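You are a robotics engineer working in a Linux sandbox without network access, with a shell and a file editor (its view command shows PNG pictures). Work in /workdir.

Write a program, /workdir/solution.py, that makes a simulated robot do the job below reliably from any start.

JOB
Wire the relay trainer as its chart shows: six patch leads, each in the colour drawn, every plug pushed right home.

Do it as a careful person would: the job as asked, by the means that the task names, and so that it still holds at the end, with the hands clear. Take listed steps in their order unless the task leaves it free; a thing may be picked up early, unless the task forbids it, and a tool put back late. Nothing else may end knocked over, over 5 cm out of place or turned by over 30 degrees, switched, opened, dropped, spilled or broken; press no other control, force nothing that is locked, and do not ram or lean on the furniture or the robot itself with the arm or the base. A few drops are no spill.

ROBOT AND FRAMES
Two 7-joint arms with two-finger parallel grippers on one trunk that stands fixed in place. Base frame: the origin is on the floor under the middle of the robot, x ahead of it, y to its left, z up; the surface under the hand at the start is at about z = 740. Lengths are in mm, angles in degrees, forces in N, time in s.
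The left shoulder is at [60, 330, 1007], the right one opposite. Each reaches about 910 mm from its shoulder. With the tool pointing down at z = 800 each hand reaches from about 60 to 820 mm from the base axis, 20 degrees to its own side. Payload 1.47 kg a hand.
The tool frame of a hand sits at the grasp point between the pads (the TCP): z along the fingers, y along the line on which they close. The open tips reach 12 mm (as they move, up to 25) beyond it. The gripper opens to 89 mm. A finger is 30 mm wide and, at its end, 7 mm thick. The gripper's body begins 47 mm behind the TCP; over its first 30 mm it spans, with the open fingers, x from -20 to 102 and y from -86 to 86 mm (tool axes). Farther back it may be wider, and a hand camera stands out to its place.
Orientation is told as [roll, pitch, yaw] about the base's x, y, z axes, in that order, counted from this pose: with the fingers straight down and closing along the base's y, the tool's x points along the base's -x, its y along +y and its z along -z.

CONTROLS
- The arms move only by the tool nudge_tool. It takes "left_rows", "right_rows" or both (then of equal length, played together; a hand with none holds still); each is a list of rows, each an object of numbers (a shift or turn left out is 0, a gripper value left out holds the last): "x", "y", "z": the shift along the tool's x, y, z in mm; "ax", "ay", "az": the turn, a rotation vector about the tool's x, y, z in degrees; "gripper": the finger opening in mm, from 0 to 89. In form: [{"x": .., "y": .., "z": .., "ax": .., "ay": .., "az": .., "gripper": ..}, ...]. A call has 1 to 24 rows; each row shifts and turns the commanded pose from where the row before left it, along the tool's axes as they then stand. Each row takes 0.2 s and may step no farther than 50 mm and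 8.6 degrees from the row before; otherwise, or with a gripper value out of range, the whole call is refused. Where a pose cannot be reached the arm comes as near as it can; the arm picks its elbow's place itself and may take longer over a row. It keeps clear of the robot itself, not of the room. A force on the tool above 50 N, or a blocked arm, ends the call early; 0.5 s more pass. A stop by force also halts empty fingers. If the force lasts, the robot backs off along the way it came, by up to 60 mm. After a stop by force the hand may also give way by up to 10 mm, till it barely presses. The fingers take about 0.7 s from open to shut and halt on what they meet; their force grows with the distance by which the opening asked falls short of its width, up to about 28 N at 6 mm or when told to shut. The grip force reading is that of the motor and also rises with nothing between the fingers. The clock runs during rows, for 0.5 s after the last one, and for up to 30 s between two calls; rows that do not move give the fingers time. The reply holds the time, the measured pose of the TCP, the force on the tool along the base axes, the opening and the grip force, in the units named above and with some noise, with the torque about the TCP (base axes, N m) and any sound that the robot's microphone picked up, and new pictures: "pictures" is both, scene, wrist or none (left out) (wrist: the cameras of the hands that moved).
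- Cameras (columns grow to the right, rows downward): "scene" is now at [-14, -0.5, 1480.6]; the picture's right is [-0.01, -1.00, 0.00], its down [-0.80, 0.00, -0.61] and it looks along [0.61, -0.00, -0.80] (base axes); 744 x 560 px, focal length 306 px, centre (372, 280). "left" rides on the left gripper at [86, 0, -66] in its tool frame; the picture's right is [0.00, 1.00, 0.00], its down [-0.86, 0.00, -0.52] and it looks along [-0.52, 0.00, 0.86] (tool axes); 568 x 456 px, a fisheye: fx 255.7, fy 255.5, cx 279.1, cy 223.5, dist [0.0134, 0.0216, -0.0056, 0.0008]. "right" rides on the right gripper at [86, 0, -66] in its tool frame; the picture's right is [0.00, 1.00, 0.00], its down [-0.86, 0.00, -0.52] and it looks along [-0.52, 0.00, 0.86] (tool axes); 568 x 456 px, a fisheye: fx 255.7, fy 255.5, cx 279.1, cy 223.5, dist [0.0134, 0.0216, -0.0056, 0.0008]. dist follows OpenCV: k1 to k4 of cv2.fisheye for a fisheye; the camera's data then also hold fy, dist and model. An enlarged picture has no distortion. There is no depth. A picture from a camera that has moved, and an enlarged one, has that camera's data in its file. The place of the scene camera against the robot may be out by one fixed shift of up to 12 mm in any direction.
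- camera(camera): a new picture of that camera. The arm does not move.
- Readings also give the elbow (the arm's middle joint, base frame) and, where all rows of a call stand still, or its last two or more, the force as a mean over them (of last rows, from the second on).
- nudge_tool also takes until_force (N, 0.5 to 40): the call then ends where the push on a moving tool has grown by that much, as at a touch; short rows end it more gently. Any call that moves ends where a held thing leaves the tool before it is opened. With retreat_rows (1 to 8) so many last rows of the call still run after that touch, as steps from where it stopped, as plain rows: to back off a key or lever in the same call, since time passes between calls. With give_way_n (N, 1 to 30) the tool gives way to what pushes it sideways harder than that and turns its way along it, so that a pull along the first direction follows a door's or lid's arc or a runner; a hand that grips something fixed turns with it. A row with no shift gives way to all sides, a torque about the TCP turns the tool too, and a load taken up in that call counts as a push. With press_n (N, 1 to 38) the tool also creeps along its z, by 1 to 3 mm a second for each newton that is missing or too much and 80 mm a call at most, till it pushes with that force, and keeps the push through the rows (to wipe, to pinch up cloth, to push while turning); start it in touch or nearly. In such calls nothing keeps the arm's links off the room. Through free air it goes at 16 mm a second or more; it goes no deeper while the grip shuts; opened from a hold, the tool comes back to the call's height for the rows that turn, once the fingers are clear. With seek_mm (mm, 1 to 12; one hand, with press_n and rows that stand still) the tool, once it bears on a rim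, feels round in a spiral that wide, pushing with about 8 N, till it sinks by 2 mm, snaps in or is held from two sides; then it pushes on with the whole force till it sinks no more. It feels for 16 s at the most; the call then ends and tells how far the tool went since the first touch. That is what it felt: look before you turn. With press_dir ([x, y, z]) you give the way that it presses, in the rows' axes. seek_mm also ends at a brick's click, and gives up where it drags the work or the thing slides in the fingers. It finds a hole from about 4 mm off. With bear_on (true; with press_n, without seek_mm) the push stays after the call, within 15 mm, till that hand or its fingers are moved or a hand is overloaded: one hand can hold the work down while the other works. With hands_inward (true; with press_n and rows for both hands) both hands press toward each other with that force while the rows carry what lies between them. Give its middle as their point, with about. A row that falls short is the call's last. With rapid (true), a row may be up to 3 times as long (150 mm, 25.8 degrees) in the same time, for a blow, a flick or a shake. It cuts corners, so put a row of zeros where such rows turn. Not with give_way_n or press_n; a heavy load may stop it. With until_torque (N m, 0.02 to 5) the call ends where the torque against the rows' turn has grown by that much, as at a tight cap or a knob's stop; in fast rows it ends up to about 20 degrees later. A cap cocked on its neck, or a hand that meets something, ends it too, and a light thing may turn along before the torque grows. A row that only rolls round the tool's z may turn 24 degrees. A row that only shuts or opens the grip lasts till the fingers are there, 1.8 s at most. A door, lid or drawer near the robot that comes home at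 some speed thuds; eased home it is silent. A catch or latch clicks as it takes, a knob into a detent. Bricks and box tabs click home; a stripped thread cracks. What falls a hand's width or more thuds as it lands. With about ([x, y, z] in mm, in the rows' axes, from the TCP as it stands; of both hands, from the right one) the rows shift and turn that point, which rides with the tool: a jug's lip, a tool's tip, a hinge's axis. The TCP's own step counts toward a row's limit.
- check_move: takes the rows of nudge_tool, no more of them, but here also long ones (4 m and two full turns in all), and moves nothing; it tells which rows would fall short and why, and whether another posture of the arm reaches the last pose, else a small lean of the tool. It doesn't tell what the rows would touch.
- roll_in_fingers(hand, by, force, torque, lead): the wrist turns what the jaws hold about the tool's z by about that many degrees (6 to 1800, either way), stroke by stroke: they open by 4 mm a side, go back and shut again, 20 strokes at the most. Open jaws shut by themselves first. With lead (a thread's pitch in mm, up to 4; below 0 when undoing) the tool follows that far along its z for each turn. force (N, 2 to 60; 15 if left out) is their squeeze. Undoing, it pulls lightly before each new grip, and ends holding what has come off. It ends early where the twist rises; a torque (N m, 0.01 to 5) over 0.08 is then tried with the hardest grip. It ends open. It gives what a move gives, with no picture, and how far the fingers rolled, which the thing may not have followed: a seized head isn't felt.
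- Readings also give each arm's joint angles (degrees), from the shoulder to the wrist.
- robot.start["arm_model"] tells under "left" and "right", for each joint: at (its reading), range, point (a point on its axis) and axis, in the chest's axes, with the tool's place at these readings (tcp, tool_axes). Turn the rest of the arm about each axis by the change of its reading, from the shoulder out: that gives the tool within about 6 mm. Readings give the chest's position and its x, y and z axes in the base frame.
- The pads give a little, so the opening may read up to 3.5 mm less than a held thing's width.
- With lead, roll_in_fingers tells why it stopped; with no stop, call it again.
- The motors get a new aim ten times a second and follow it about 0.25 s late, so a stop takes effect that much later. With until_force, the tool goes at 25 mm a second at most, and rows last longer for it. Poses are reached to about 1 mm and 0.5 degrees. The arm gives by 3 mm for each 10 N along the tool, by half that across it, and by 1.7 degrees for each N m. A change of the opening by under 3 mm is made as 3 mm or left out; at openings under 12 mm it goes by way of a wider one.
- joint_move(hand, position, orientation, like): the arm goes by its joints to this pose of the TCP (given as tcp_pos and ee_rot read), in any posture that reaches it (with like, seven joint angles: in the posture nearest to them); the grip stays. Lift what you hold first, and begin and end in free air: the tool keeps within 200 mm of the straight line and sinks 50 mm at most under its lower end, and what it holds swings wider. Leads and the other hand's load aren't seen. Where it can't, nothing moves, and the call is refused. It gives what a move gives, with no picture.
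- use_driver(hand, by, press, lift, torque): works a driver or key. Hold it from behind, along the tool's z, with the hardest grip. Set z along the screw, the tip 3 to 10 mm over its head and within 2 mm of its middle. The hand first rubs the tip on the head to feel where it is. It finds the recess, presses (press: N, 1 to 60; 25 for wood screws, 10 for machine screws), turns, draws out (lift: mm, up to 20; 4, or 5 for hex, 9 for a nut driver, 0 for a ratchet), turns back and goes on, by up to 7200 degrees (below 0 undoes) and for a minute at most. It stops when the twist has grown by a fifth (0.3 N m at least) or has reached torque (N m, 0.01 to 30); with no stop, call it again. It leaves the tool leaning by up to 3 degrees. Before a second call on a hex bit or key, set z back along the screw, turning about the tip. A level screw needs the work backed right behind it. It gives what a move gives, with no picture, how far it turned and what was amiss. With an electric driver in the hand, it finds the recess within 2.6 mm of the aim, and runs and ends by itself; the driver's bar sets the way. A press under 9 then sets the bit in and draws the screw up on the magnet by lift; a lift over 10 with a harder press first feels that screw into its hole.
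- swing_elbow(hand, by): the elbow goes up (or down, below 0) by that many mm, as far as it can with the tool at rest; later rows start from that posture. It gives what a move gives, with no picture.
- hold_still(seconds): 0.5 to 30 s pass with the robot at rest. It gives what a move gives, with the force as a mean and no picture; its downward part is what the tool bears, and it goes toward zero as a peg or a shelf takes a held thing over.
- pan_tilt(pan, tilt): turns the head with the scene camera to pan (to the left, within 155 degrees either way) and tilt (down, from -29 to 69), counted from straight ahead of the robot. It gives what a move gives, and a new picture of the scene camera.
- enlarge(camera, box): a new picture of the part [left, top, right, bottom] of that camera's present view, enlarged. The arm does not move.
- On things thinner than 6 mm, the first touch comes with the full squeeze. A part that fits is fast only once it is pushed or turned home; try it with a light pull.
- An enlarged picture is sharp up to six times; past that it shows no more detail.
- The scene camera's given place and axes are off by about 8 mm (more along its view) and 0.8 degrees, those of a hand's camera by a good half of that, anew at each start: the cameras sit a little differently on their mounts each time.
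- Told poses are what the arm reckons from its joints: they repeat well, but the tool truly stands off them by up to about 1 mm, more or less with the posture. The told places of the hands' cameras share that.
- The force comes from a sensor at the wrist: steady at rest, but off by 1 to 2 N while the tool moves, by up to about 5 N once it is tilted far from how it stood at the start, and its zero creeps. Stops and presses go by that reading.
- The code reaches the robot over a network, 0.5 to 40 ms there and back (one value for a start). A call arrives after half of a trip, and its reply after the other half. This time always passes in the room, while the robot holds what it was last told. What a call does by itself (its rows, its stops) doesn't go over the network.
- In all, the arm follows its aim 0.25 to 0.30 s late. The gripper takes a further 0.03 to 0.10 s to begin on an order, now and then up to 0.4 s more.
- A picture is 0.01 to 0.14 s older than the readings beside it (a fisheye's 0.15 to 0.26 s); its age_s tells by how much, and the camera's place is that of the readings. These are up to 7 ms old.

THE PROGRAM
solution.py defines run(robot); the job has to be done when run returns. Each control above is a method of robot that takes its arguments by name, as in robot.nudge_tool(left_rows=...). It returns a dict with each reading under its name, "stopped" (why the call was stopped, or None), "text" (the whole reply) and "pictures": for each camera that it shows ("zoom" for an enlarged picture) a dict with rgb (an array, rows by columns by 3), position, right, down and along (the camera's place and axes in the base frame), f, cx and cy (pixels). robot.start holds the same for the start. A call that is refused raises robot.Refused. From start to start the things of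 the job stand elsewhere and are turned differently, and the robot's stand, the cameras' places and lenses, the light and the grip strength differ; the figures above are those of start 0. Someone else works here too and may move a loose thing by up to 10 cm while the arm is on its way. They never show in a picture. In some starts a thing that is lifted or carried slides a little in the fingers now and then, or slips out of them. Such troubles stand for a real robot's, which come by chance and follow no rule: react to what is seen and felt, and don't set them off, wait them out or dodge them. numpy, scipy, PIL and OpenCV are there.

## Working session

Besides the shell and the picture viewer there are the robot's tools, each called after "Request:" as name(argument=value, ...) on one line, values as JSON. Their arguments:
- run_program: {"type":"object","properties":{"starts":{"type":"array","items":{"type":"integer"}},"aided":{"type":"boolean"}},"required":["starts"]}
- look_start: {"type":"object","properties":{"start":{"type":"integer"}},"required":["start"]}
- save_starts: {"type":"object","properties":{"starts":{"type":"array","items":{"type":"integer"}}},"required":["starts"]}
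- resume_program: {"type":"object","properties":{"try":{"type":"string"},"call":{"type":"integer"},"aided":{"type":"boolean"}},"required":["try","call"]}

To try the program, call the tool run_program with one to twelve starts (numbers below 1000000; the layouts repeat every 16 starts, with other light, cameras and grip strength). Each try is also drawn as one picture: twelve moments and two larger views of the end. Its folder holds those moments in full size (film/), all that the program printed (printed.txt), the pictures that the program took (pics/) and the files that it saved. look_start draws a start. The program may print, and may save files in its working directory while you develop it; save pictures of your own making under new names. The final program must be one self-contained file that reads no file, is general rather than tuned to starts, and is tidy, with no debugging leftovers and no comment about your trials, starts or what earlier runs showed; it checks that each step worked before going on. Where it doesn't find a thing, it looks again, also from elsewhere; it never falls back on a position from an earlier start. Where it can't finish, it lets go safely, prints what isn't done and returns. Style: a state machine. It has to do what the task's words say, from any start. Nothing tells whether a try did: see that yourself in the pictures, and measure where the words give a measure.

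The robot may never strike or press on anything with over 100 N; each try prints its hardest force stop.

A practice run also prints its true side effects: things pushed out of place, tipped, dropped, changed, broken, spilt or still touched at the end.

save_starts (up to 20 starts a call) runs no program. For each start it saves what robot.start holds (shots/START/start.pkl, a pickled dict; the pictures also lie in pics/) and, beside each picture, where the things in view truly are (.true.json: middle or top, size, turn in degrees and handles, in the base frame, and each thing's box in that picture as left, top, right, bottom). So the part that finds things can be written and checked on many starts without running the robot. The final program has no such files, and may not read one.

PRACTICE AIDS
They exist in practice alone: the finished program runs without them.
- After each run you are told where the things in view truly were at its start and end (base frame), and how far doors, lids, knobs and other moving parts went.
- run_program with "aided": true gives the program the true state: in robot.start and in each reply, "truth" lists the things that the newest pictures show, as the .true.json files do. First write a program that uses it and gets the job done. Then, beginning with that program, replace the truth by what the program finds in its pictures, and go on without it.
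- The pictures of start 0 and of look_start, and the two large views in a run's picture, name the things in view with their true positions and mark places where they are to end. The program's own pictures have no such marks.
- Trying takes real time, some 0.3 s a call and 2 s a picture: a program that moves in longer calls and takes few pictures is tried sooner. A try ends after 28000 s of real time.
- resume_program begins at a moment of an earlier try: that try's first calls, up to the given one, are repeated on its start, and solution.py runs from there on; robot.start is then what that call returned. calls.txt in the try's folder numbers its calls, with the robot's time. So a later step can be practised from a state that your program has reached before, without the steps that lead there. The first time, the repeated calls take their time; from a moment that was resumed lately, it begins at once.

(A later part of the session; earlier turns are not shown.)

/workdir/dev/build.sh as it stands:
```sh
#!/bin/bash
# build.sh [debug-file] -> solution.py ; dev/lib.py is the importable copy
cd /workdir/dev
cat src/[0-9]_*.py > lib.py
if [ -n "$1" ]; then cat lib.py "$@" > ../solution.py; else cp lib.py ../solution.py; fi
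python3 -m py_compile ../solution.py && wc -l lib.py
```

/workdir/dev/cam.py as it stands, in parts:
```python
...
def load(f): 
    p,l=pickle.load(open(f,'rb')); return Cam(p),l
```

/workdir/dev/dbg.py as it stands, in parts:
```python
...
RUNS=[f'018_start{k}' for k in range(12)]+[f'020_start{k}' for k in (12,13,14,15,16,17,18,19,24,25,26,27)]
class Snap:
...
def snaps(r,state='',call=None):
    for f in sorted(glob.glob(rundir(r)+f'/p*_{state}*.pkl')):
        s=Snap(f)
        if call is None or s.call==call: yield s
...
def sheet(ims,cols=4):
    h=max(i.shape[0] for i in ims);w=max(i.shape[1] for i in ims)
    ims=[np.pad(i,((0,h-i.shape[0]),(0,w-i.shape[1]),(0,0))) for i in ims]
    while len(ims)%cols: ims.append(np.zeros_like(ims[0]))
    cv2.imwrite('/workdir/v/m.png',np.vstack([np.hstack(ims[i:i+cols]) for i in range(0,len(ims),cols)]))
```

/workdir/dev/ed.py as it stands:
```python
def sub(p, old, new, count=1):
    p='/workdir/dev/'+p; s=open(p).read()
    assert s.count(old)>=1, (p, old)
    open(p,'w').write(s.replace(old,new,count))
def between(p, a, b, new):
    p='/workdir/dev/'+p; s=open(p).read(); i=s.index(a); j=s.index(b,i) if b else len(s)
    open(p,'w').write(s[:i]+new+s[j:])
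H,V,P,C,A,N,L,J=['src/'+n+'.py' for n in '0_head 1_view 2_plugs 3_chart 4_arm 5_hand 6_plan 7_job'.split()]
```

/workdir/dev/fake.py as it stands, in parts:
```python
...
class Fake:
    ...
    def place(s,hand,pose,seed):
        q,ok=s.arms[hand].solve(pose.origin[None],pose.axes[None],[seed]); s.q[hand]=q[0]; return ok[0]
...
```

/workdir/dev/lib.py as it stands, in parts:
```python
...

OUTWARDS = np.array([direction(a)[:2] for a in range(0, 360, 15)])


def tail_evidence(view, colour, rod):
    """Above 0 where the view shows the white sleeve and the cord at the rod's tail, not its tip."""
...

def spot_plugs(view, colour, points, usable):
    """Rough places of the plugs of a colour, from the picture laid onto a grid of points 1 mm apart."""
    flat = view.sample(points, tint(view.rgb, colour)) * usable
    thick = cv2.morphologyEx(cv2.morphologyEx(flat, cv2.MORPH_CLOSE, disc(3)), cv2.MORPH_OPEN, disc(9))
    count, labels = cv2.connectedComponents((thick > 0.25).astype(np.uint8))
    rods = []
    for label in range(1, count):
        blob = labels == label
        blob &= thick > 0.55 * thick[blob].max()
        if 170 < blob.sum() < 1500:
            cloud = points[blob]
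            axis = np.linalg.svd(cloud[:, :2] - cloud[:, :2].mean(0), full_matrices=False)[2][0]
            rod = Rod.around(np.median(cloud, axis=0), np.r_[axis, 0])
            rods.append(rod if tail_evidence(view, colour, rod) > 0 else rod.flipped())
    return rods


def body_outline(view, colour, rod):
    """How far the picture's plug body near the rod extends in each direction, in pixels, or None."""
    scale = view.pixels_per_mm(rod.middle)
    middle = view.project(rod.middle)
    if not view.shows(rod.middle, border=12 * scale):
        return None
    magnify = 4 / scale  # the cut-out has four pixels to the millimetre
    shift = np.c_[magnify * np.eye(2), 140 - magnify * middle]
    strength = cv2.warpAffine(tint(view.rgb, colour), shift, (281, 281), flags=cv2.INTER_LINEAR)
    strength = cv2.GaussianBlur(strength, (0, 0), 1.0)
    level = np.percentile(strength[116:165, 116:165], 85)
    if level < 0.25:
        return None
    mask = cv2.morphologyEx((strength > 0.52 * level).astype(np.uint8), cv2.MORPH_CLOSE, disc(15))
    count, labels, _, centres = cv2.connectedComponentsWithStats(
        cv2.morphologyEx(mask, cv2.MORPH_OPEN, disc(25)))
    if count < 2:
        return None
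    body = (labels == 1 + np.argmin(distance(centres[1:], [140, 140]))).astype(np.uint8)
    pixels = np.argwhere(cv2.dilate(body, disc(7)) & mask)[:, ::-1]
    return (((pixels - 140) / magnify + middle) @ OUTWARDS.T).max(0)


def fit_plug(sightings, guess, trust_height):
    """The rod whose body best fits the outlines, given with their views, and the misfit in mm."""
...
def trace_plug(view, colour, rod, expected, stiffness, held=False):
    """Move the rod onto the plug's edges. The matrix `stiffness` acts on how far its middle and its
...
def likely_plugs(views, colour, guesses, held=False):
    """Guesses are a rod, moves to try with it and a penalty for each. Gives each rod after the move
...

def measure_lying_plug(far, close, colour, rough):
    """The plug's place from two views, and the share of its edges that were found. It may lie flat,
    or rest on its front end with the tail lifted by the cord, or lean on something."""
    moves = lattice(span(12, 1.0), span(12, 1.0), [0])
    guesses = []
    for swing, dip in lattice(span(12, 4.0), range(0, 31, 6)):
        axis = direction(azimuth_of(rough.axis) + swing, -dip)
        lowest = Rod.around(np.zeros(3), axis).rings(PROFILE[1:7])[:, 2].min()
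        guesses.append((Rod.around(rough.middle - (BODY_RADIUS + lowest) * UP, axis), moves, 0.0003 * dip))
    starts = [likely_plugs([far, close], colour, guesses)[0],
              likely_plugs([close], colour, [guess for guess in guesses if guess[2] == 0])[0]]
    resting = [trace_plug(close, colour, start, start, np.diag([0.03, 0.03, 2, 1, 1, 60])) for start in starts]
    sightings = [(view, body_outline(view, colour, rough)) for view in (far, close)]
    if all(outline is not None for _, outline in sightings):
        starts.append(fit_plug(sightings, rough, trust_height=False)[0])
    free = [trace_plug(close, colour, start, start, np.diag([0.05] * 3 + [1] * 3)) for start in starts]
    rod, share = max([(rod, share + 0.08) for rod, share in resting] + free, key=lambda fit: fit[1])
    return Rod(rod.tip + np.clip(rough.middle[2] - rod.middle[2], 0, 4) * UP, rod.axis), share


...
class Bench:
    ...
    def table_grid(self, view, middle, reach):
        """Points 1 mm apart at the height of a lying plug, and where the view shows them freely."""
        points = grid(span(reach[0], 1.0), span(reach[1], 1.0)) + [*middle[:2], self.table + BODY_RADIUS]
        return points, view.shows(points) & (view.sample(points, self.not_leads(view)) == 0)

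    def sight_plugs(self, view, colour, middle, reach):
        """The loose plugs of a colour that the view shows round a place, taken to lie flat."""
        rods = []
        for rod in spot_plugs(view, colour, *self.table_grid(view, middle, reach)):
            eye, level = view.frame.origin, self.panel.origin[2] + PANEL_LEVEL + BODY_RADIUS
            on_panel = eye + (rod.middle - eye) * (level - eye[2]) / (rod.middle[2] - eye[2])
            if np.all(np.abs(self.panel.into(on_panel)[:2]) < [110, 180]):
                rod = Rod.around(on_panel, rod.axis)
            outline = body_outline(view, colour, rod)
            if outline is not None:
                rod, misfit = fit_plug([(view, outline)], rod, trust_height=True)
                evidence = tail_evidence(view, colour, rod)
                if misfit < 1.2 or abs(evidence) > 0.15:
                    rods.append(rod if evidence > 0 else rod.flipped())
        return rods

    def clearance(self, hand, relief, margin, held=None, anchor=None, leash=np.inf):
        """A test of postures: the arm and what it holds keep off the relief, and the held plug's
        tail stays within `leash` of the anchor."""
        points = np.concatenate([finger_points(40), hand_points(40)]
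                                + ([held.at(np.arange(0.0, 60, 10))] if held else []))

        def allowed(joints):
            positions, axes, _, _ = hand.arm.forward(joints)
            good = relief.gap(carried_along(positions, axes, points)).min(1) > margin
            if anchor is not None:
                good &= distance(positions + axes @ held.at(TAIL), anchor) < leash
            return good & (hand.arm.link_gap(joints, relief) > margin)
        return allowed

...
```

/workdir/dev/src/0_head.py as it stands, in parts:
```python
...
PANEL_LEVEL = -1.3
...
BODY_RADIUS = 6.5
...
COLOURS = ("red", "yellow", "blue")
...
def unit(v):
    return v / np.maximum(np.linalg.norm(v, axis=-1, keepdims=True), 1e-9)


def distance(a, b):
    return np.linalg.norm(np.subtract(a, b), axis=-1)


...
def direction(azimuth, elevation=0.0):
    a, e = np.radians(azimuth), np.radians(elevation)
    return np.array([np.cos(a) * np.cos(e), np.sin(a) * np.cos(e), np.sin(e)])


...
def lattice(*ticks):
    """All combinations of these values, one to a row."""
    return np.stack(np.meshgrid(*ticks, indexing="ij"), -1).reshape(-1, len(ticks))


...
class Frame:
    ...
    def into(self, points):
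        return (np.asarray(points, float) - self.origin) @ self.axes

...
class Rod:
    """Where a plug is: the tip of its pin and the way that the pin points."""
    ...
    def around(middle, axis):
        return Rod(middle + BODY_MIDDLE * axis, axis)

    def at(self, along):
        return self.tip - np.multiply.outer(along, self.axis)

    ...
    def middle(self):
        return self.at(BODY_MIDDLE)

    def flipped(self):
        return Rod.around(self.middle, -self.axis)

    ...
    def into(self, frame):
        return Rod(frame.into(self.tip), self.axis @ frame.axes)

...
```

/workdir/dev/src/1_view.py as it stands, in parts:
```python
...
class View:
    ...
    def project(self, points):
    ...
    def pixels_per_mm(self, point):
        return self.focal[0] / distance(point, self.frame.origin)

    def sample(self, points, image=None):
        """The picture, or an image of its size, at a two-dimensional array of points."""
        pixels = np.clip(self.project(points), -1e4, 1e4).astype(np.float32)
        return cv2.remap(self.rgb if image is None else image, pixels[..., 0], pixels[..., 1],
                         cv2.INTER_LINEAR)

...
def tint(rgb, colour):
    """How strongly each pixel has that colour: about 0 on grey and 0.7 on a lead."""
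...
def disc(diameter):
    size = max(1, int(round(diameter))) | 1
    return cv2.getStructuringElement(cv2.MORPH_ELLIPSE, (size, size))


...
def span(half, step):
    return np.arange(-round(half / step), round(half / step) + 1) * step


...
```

```bash
cd /workdir/dev; cat > m6.py <<'EOF'
from ed import *
between(P,'def spot_plugs','def body_outline','''def bridged_tint(view, colour, resample, per_mm):
    """The colour's tint in a resampled picture, carried on under the cords of other leads."""
    own = resample(tint(view.rgb, colour))
    other = np.max([resample(tint(view.rgb, name)) for name in COLOURS if name != colour], axis=0) > 0.22
    crossed = cv2.dilate(other.astype(np.uint8), disc(3 * per_mm)) > 0
    return np.where(crossed, cv2.morphologyEx(own, cv2.MORPH_CLOSE, disc(11 * per_mm)), own)


def spot_plugs(view, colour, points, usable):
    """Rough places of the plugs of a colour, from the picture laid onto a grid of points 1 mm apart."""
    flat = bridged_tint(view, colour, lambda image: view.sample(points, image) * usable, 1)
    thick = cv2.morphologyEx(cv2.morphologyEx(flat, cv2.MORPH_CLOSE, disc(3)), cv2.MORPH_OPEN, disc(9))
    count, labels = cv2.connectedComponents((thick > 0.25).astype(np.uint8))
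    rods = []
    for label in range(1, count):
        blob = labels == label
        blob &= thick > 0.55 * thick[blob].max()
        if 170 < blob.sum() < 2000:
            cloud = points[blob]
            axis = np.linalg.svd(cloud[:, :2] - cloud[:, :2].mean(0), full_matrices=False)[2][0]
            rod = Rod.around(np.median(cloud, axis=0), np.r_[axis, 0])
            rods.append(rod if tail_evidence(view, colour, rod) > 0 else rod.flipped())
    return rods


''')
sub(P,'strength = cv2.warpAffine(tint(view.rgb, colour), shift, (281, 281), flags=cv2.INTER_LINEAR)','strength = bridged_tint(view, colour, lambda image: cv2.warpAffine(image, shift, (281, 281)), 4)')
EOF
python3 m6.py; ./build.sh debug.py; cat > e33.py <<'EOF'
from fake import *
import multiprocessing as mp
def work(r):
    out=[]
    for s in snaps(r):
        if s.state not in('find_plug','reach_plug','search_plug','pinch_cord','find_leads') or s.call=='camera' and s.args['camera']=='scene': continue
        n=int(os.path.basename(s.f)[1:].split('_')[0])
        if r=='020_start25' and (n>975 or 345<n<440 or 745<n<900): continue
        b=s.bench; v=s.view
        mid=s.P.rod.middle if s.tool else b.panel.origin; reach=(260,260) if s.tool else (330,560)
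        pts,us=b.table_grid(v,mid,reach)
        for c in COLOURS:
            T=[np.array(t['centre']) for t in s.T if t['name']==c+' plug']
            for rod in spot_plugs(v,c,pts,us):
                eye, level = v.frame.origin, b.panel.origin[2] + PANEL_LEVEL + BODY_RADIUS
                on = eye + (rod.middle - eye) * (level - eye[2]) / (rod.middle[2] - eye[2])
                if np.all(np.abs(b.panel.into(on)[:2]) < [110, 180]): rod = Rod.around(on, rod.axis)
                o=body_outline(v,c,rod)
                if o is None: continue
                rod,mis=fit_plug([(v,o)],rod,True); ev=tail_evidence(v,c,rod); rod=rod if ev>0 else rod.flipped()
                _,sh=trace_plug(v,c,rod,rod,np.diag([0.03,0.03,2,1,1,60]))
                d=min([distance(t[:2],rod.at(29.5)[:2]) for t in T]+[999])
                if len(s.T)>=16 and c=='blue' and d>15: continue
                out.append((r,n,c,rod.middle,mis,abs(ev),sh,d,v.pixels_per_mm(rod.middle),s.P is not None and distance(rod.middle,s.P.rod.middle)<70))
    return out
if __name__=='__main__':
    with mp.Pool(2) as p: R=sum(p.map(work,RUNS),[])
    pickle.dump(R,open('/tmp/det.pkl','wb'))
    A=np.array([x[4:] for x in R],float)
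    for name,m in ('true near',(A[:,3]<8)&(A[:,5]>0)),('true far',(A[:,3]<8)&(A[:,5]==0)),('off',(A[:,3]>=8)&(A[:,3]<25)),('false',A[:,3]>=25):
        print(name,m.sum(),*[f'{k} {np.percentile(A[m,i],[0,2,10,50,90,98,100])}' for i,k in enumerate(('mis','ev','share'))],sep='\n   ')
EOF
time python3 e33.py
```

```text
1986 lib.py
true near
   610
   mis [0.2  0.22 0.28 0.64 1.33 1.52 1.8 ]
   ev [0.06 0.33 0.44 0.72 0.98 1.12 1.24]
   share [0.36 0.46 0.54 0.76 0.87 0.91 0.98]
true far
   527
   mis [0.16 0.19 0.23 0.37 0.78 1.63 2.51]
   ev [0.02 0.19 0.51 0.78 1.01 1.11 1.24]
   share [0.22 0.41 0.65 0.77 0.85 0.9  0.93]
off
   29
   mis [0.22 0.23 0.3  2.05 4.13 5.69 6.76]
   ev [0.   0.01 0.02 0.14 0.72 0.93 0.99]
   share [0.11 0.14 0.26 0.48 0.77 0.8  0.81]
false
   96
   mis [0.42 0.44 0.8  2.01 4.97 6.34 7.31]
   ev [0.   0.01 0.02 0.12 0.51 0.63 0.81]
   share [0.04 0.13 0.2  0.33 0.48 0.57 0.61]
real	3m17.091s
user	5m11.947s
sys	0m4.440s
```

```bash
cd /workdir/dev; cat > e34.py <<'EOF'
from fake import *
R=pickle.load(open('/tmp/det.pkl','rb'))
F=[x for x in R if x[7]>=8 and (x[4]<1.2 or x[5]>0.15)]
print(len(F), sum(x[0]=='020_start25' for x in F))
F=[x for x in F if x[0]!='020_start25']+[x for x in F if x[0]=='020_start25'][::4]
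ims=[]
for x in F[:40]:
    s=Snap(glob.glob(f'/workdir/runs/{x[0]}/p{x[1]:03d}_*')[0]); v=s.view; size=190
    c=v.project(x[3]); k=size/2/(60*v.pixels_per_mm(x[3]))
    im=cv2.warpAffine(v.rgb,np.c_[k*np.eye(2),size/2-k*c],(size,size),flags=cv2.INTER_CUBIC)[...,::-1].copy()
    cv2.putText(im,f'{x[0][1:3]}_{x[0][9:]}:{x[1]} {x[2][0]} d{x[7]:.0f}',(3,12),0,.42,(0,255,0),1); cv2.putText(im,f'm{x[4]:.1f} e{x[5]:.2f} s{x[6]:.2f}',(3,185),0,.42,(0,255,0),1); ims.append(im)
sheet(ims,8)
EOF
python3 e34.py
```

```text
79 26
```

View /workdir/v/m.png

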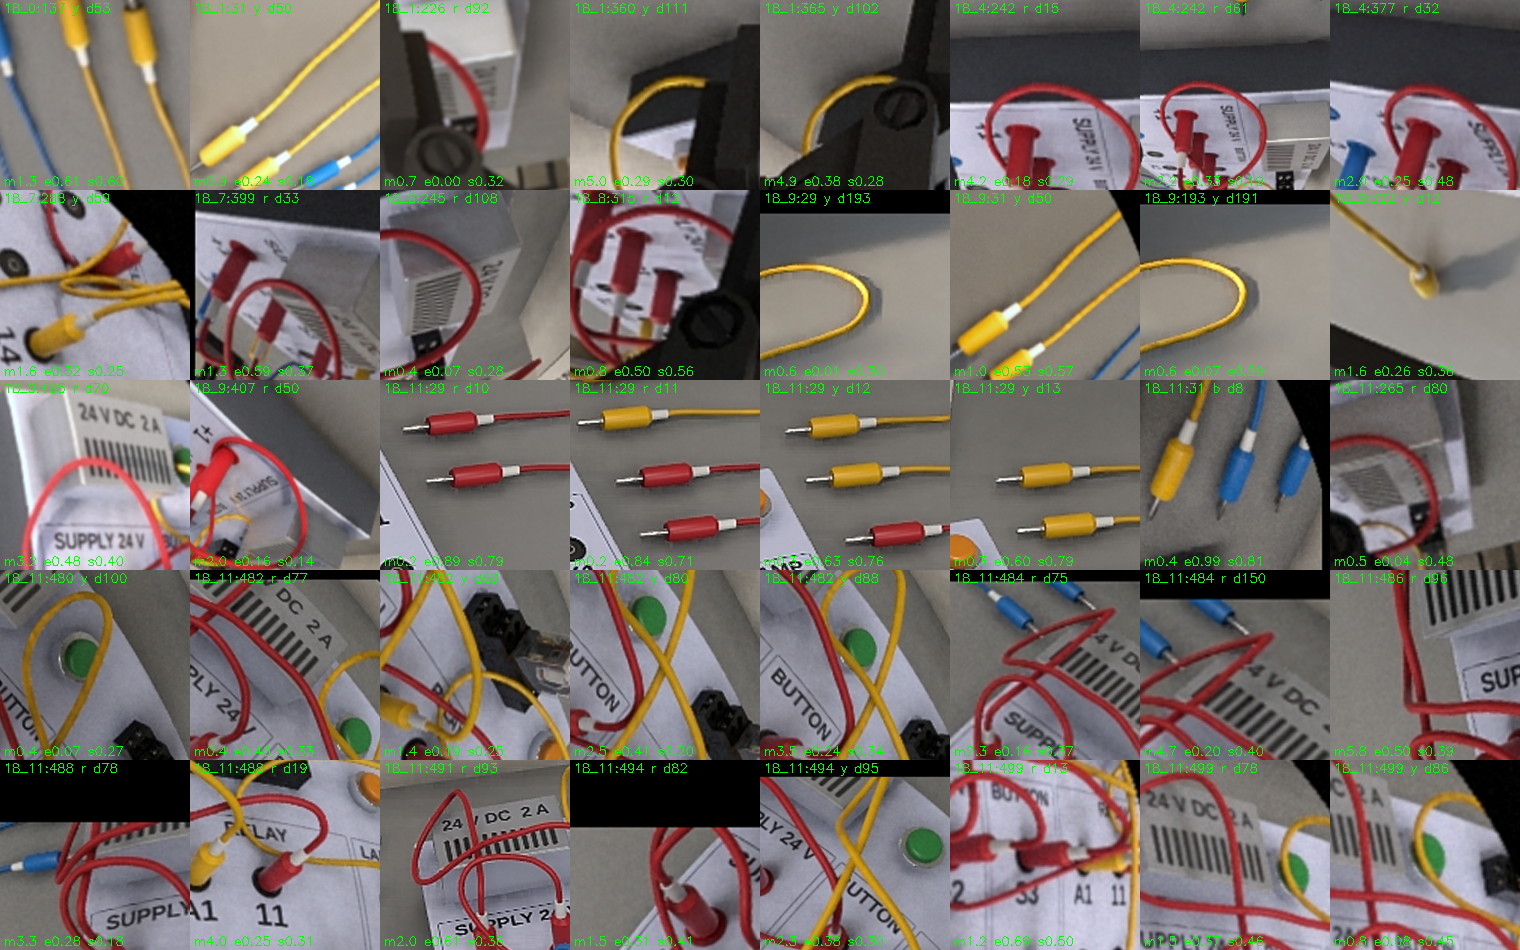

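```bash
cd /workdir/dev; cat > m7.py <<'EOF'
from ed import *
sub(P,'def measure_lying_plug','''def coloured_share(view, colour, rod):
    """The share of the rod's body that shows the colour, where no other lead is in the way."""
    across = unit(np.cross(rod.axis, rod.middle - view.frame.origin))
    pixels = view.sample(rod.at(np.arange(21.0, 44, 2))[:, None] + np.outer(span(4.5, 1.5), across))
    own, anyone = tint(pixels, colour), np.max([tint(pixels, name) for name in COLOURS], axis=0)
    return np.sum(own > 0.25) / max(np.sum((own > 0.25) | (anyone < 0.25)), 0.5 * own.size)


def pick_out_plugs(view, colour, rough):
    """The one or two plugs whose edges show round a rough place, where they touch or are covered."""
    moves = lattice(span(18, 1.5), span(18, 1.5), [0])
    guesses = [(Rod.around(rough.middle, direction(azimuth)), moves, 0) for azimuth in range(0, 360, 12)]
    rods = []
    for _ in range(2):
        rod = likely_plugs([view], colour, guesses)[0]
        rod, share = trace_plug(view, colour, rod, rod, LYING_FLAT)
        if share > 0.5:
            rods.append(rod)
        body = rod.at(np.arange(20.0, 45, 4))
        guesses = [(guess, moves, 1.0 * (distance((guess.middle + moves)[:, None], body).min(1) < 11))
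                   for guess, *_ in guesses]
    return rods


def make_out_plugs(view, colour, rough):
    """The plugs, taken to lie flat, that the view shows at a rough place."""
    outline = body_outline(view, colour, rough)
    if outline is None:
        return []
    rod, misfit = fit_plug([(view, outline)], rough, trust_height=True)
    rods = [max(rod, rod.flipped(), key=lambda rod: tail_evidence(view, colour, rod))]
    if misfit > 1.5 or tail_evidence(view, colour, rods[0]) < 0.3:
        rods = pick_out_plugs(view, colour, rough) or rods
    return [rod for rod in rods if coloured_share(view, colour, rod) > 0.0 and tail_evidence(view, colour, rod) > 0.0]


def measure_lying_plug''')
sub(P,"OUTWARDS = np.array([direction(a)[:2] for a in range(0, 360, 15)])\n","OUTWARDS = np.array([direction(a)[:2] for a in range(0, 360, 15)])\nLYING_FLAT = np.diag([0.03, 0.03, 2, 1, 1, 60])  # a stiffness for trace_plug\n")
sub(P,"trace_plug(close, colour, start, start, np.diag([0.03, 0.03, 2, 1, 1, 60]))","trace_plug(close, colour, start, start, LYING_FLAT)")
between(L,'            outline = body_outline(view, colour, rod)','    def clearance','''            rods += make_out_plugs(view, colour, rod)
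        return rods

''')
EOF
python3 m7.py; ./build.sh debug.py; cat > e33.py <<'EOF'
from fake import *
import multiprocessing as mp
def work(r):
    out=[]
    for s in snaps(r):
        if s.state not in('find_plug','reach_plug','search_plug','pinch_cord','find_leads') or s.call=='camera' and s.args['camera']=='scene': continue
        n=int(os.path.basename(s.f)[1:].split('_')[0])
        if r=='020_start25' and (975<n<1000 or 345<n<440 or 765<n<900): continue
        b=s.bench; v=s.view
        mid=s.P.rod.middle if s.tool else b.panel.origin; reach=(260,260) if s.tool else (330,560)
        for c in COLOURS:
            T=[np.array(t['centre']) for t in s.T if t['name']==c+' plug']
            t0=time.time(); rods=b.sight_plugs(v,c,mid,reach); dt=time.time()-t0
            for rod in rods:
                _,sh=trace_plug(v,c,rod,rod,LYING_FLAT)
                d=min([distance(t[:2],rod.at(29.5)[:2]) for t in T]+[999])
                if len(s.T)>=16 and c=='blue' and d>15: continue
                out.append((r,n,c,rod,coloured_share(v,c,rod),tail_evidence(v,c,rod),sh,d,dt,s.P is not None and distance(rod.middle,s.P.rod.middle)<70))
    return out
if __name__=='__main__':
    with mp.Pool(2) as p: R=sum(p.map(work,RUNS,1),[])
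    pickle.dump(R,open('/tmp/det.pkl','wb'))
    A=np.array([x[4:] for x in R],float)
    for name,m in ('true near',(A[:,3]<8)&(A[:,5]>0)),('true far',(A[:,3]<8)&(A[:,5]==0)),('off',(A[:,3]>=8)&(A[:,3]<25)),('false',A[:,3]>=25):
        print(name,m.sum(),*[f'{k} {np.percentile(A[m,i],[0,2,10,50,90,98,100])}' for i,k in enumerate(('col','ev','share','d','dt'))],sep='\n   ')
EOF
time python3 e33.py
```

```text
2018 lib.py
Still running in the background as job /tmp/bash_jobs.1000/accbd49cdcc5 (pid 7610).
```

```bash
cd /workdir/dev; ls; wc -l src/*; cat /tmp/bash_jobs.1000/accbd49cdcc5/stdout; cat /tmp/bash_jobs.1000/accbd49cdcc5/stderr | tail -5; cat /tmp/bash_jobs.1000/accbd49cdcc5/rc
```

```text
base.py
brief.sh
build.sh
cal0.pkl
cal_exp.py
cam.py
crop.py
dbg.py
debug.py
e1.py
e10.py
e11.py
e12.py
e13.py
e14.py
e15.py
e16.py
e17.py
e18.py
e19.py
e2.py
e20.py
e21.py
e22.py
e23.py
e24.py
e25.py
e26.py
e27.py
e28.py
e29.py
e3.py
e30.py
e31.py
e32.py
e33.py
e34.py
e4.py
e5.py
e6.py
e7.py
e8.py
e9.py
ed.py
edge.py
exp_head.py
fake.py
gains.pkl
kin.py
last.sh
lib.py
lim.py
log.sh
m1.py
m2.py
m3.py
m4.py
m5.py
m6.py
m7.py
mont.py
p0.pkl
pecks.py
poses.py
sol_015.py
src
src_014
src_015
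src_018
src_020
t1.py
t2.py
t3.py
t4.py
t5.py
t6.py
u1.py
u2.py
u3.py
u4.py
u5.py
   173 src/0_head.py
   216 src/1_view.py
   292 src/2_plugs.py
    78 src/3_chart.py
   173 src/4_arm.py
   113 src/5_hand.py
   329 src/6_plan.py
   644 src/7_job.py
  2018 total
2018 lib.pycat: /tmp/bash_jobs.1000/accbd49cdcc5/rc: No such file or directory
```

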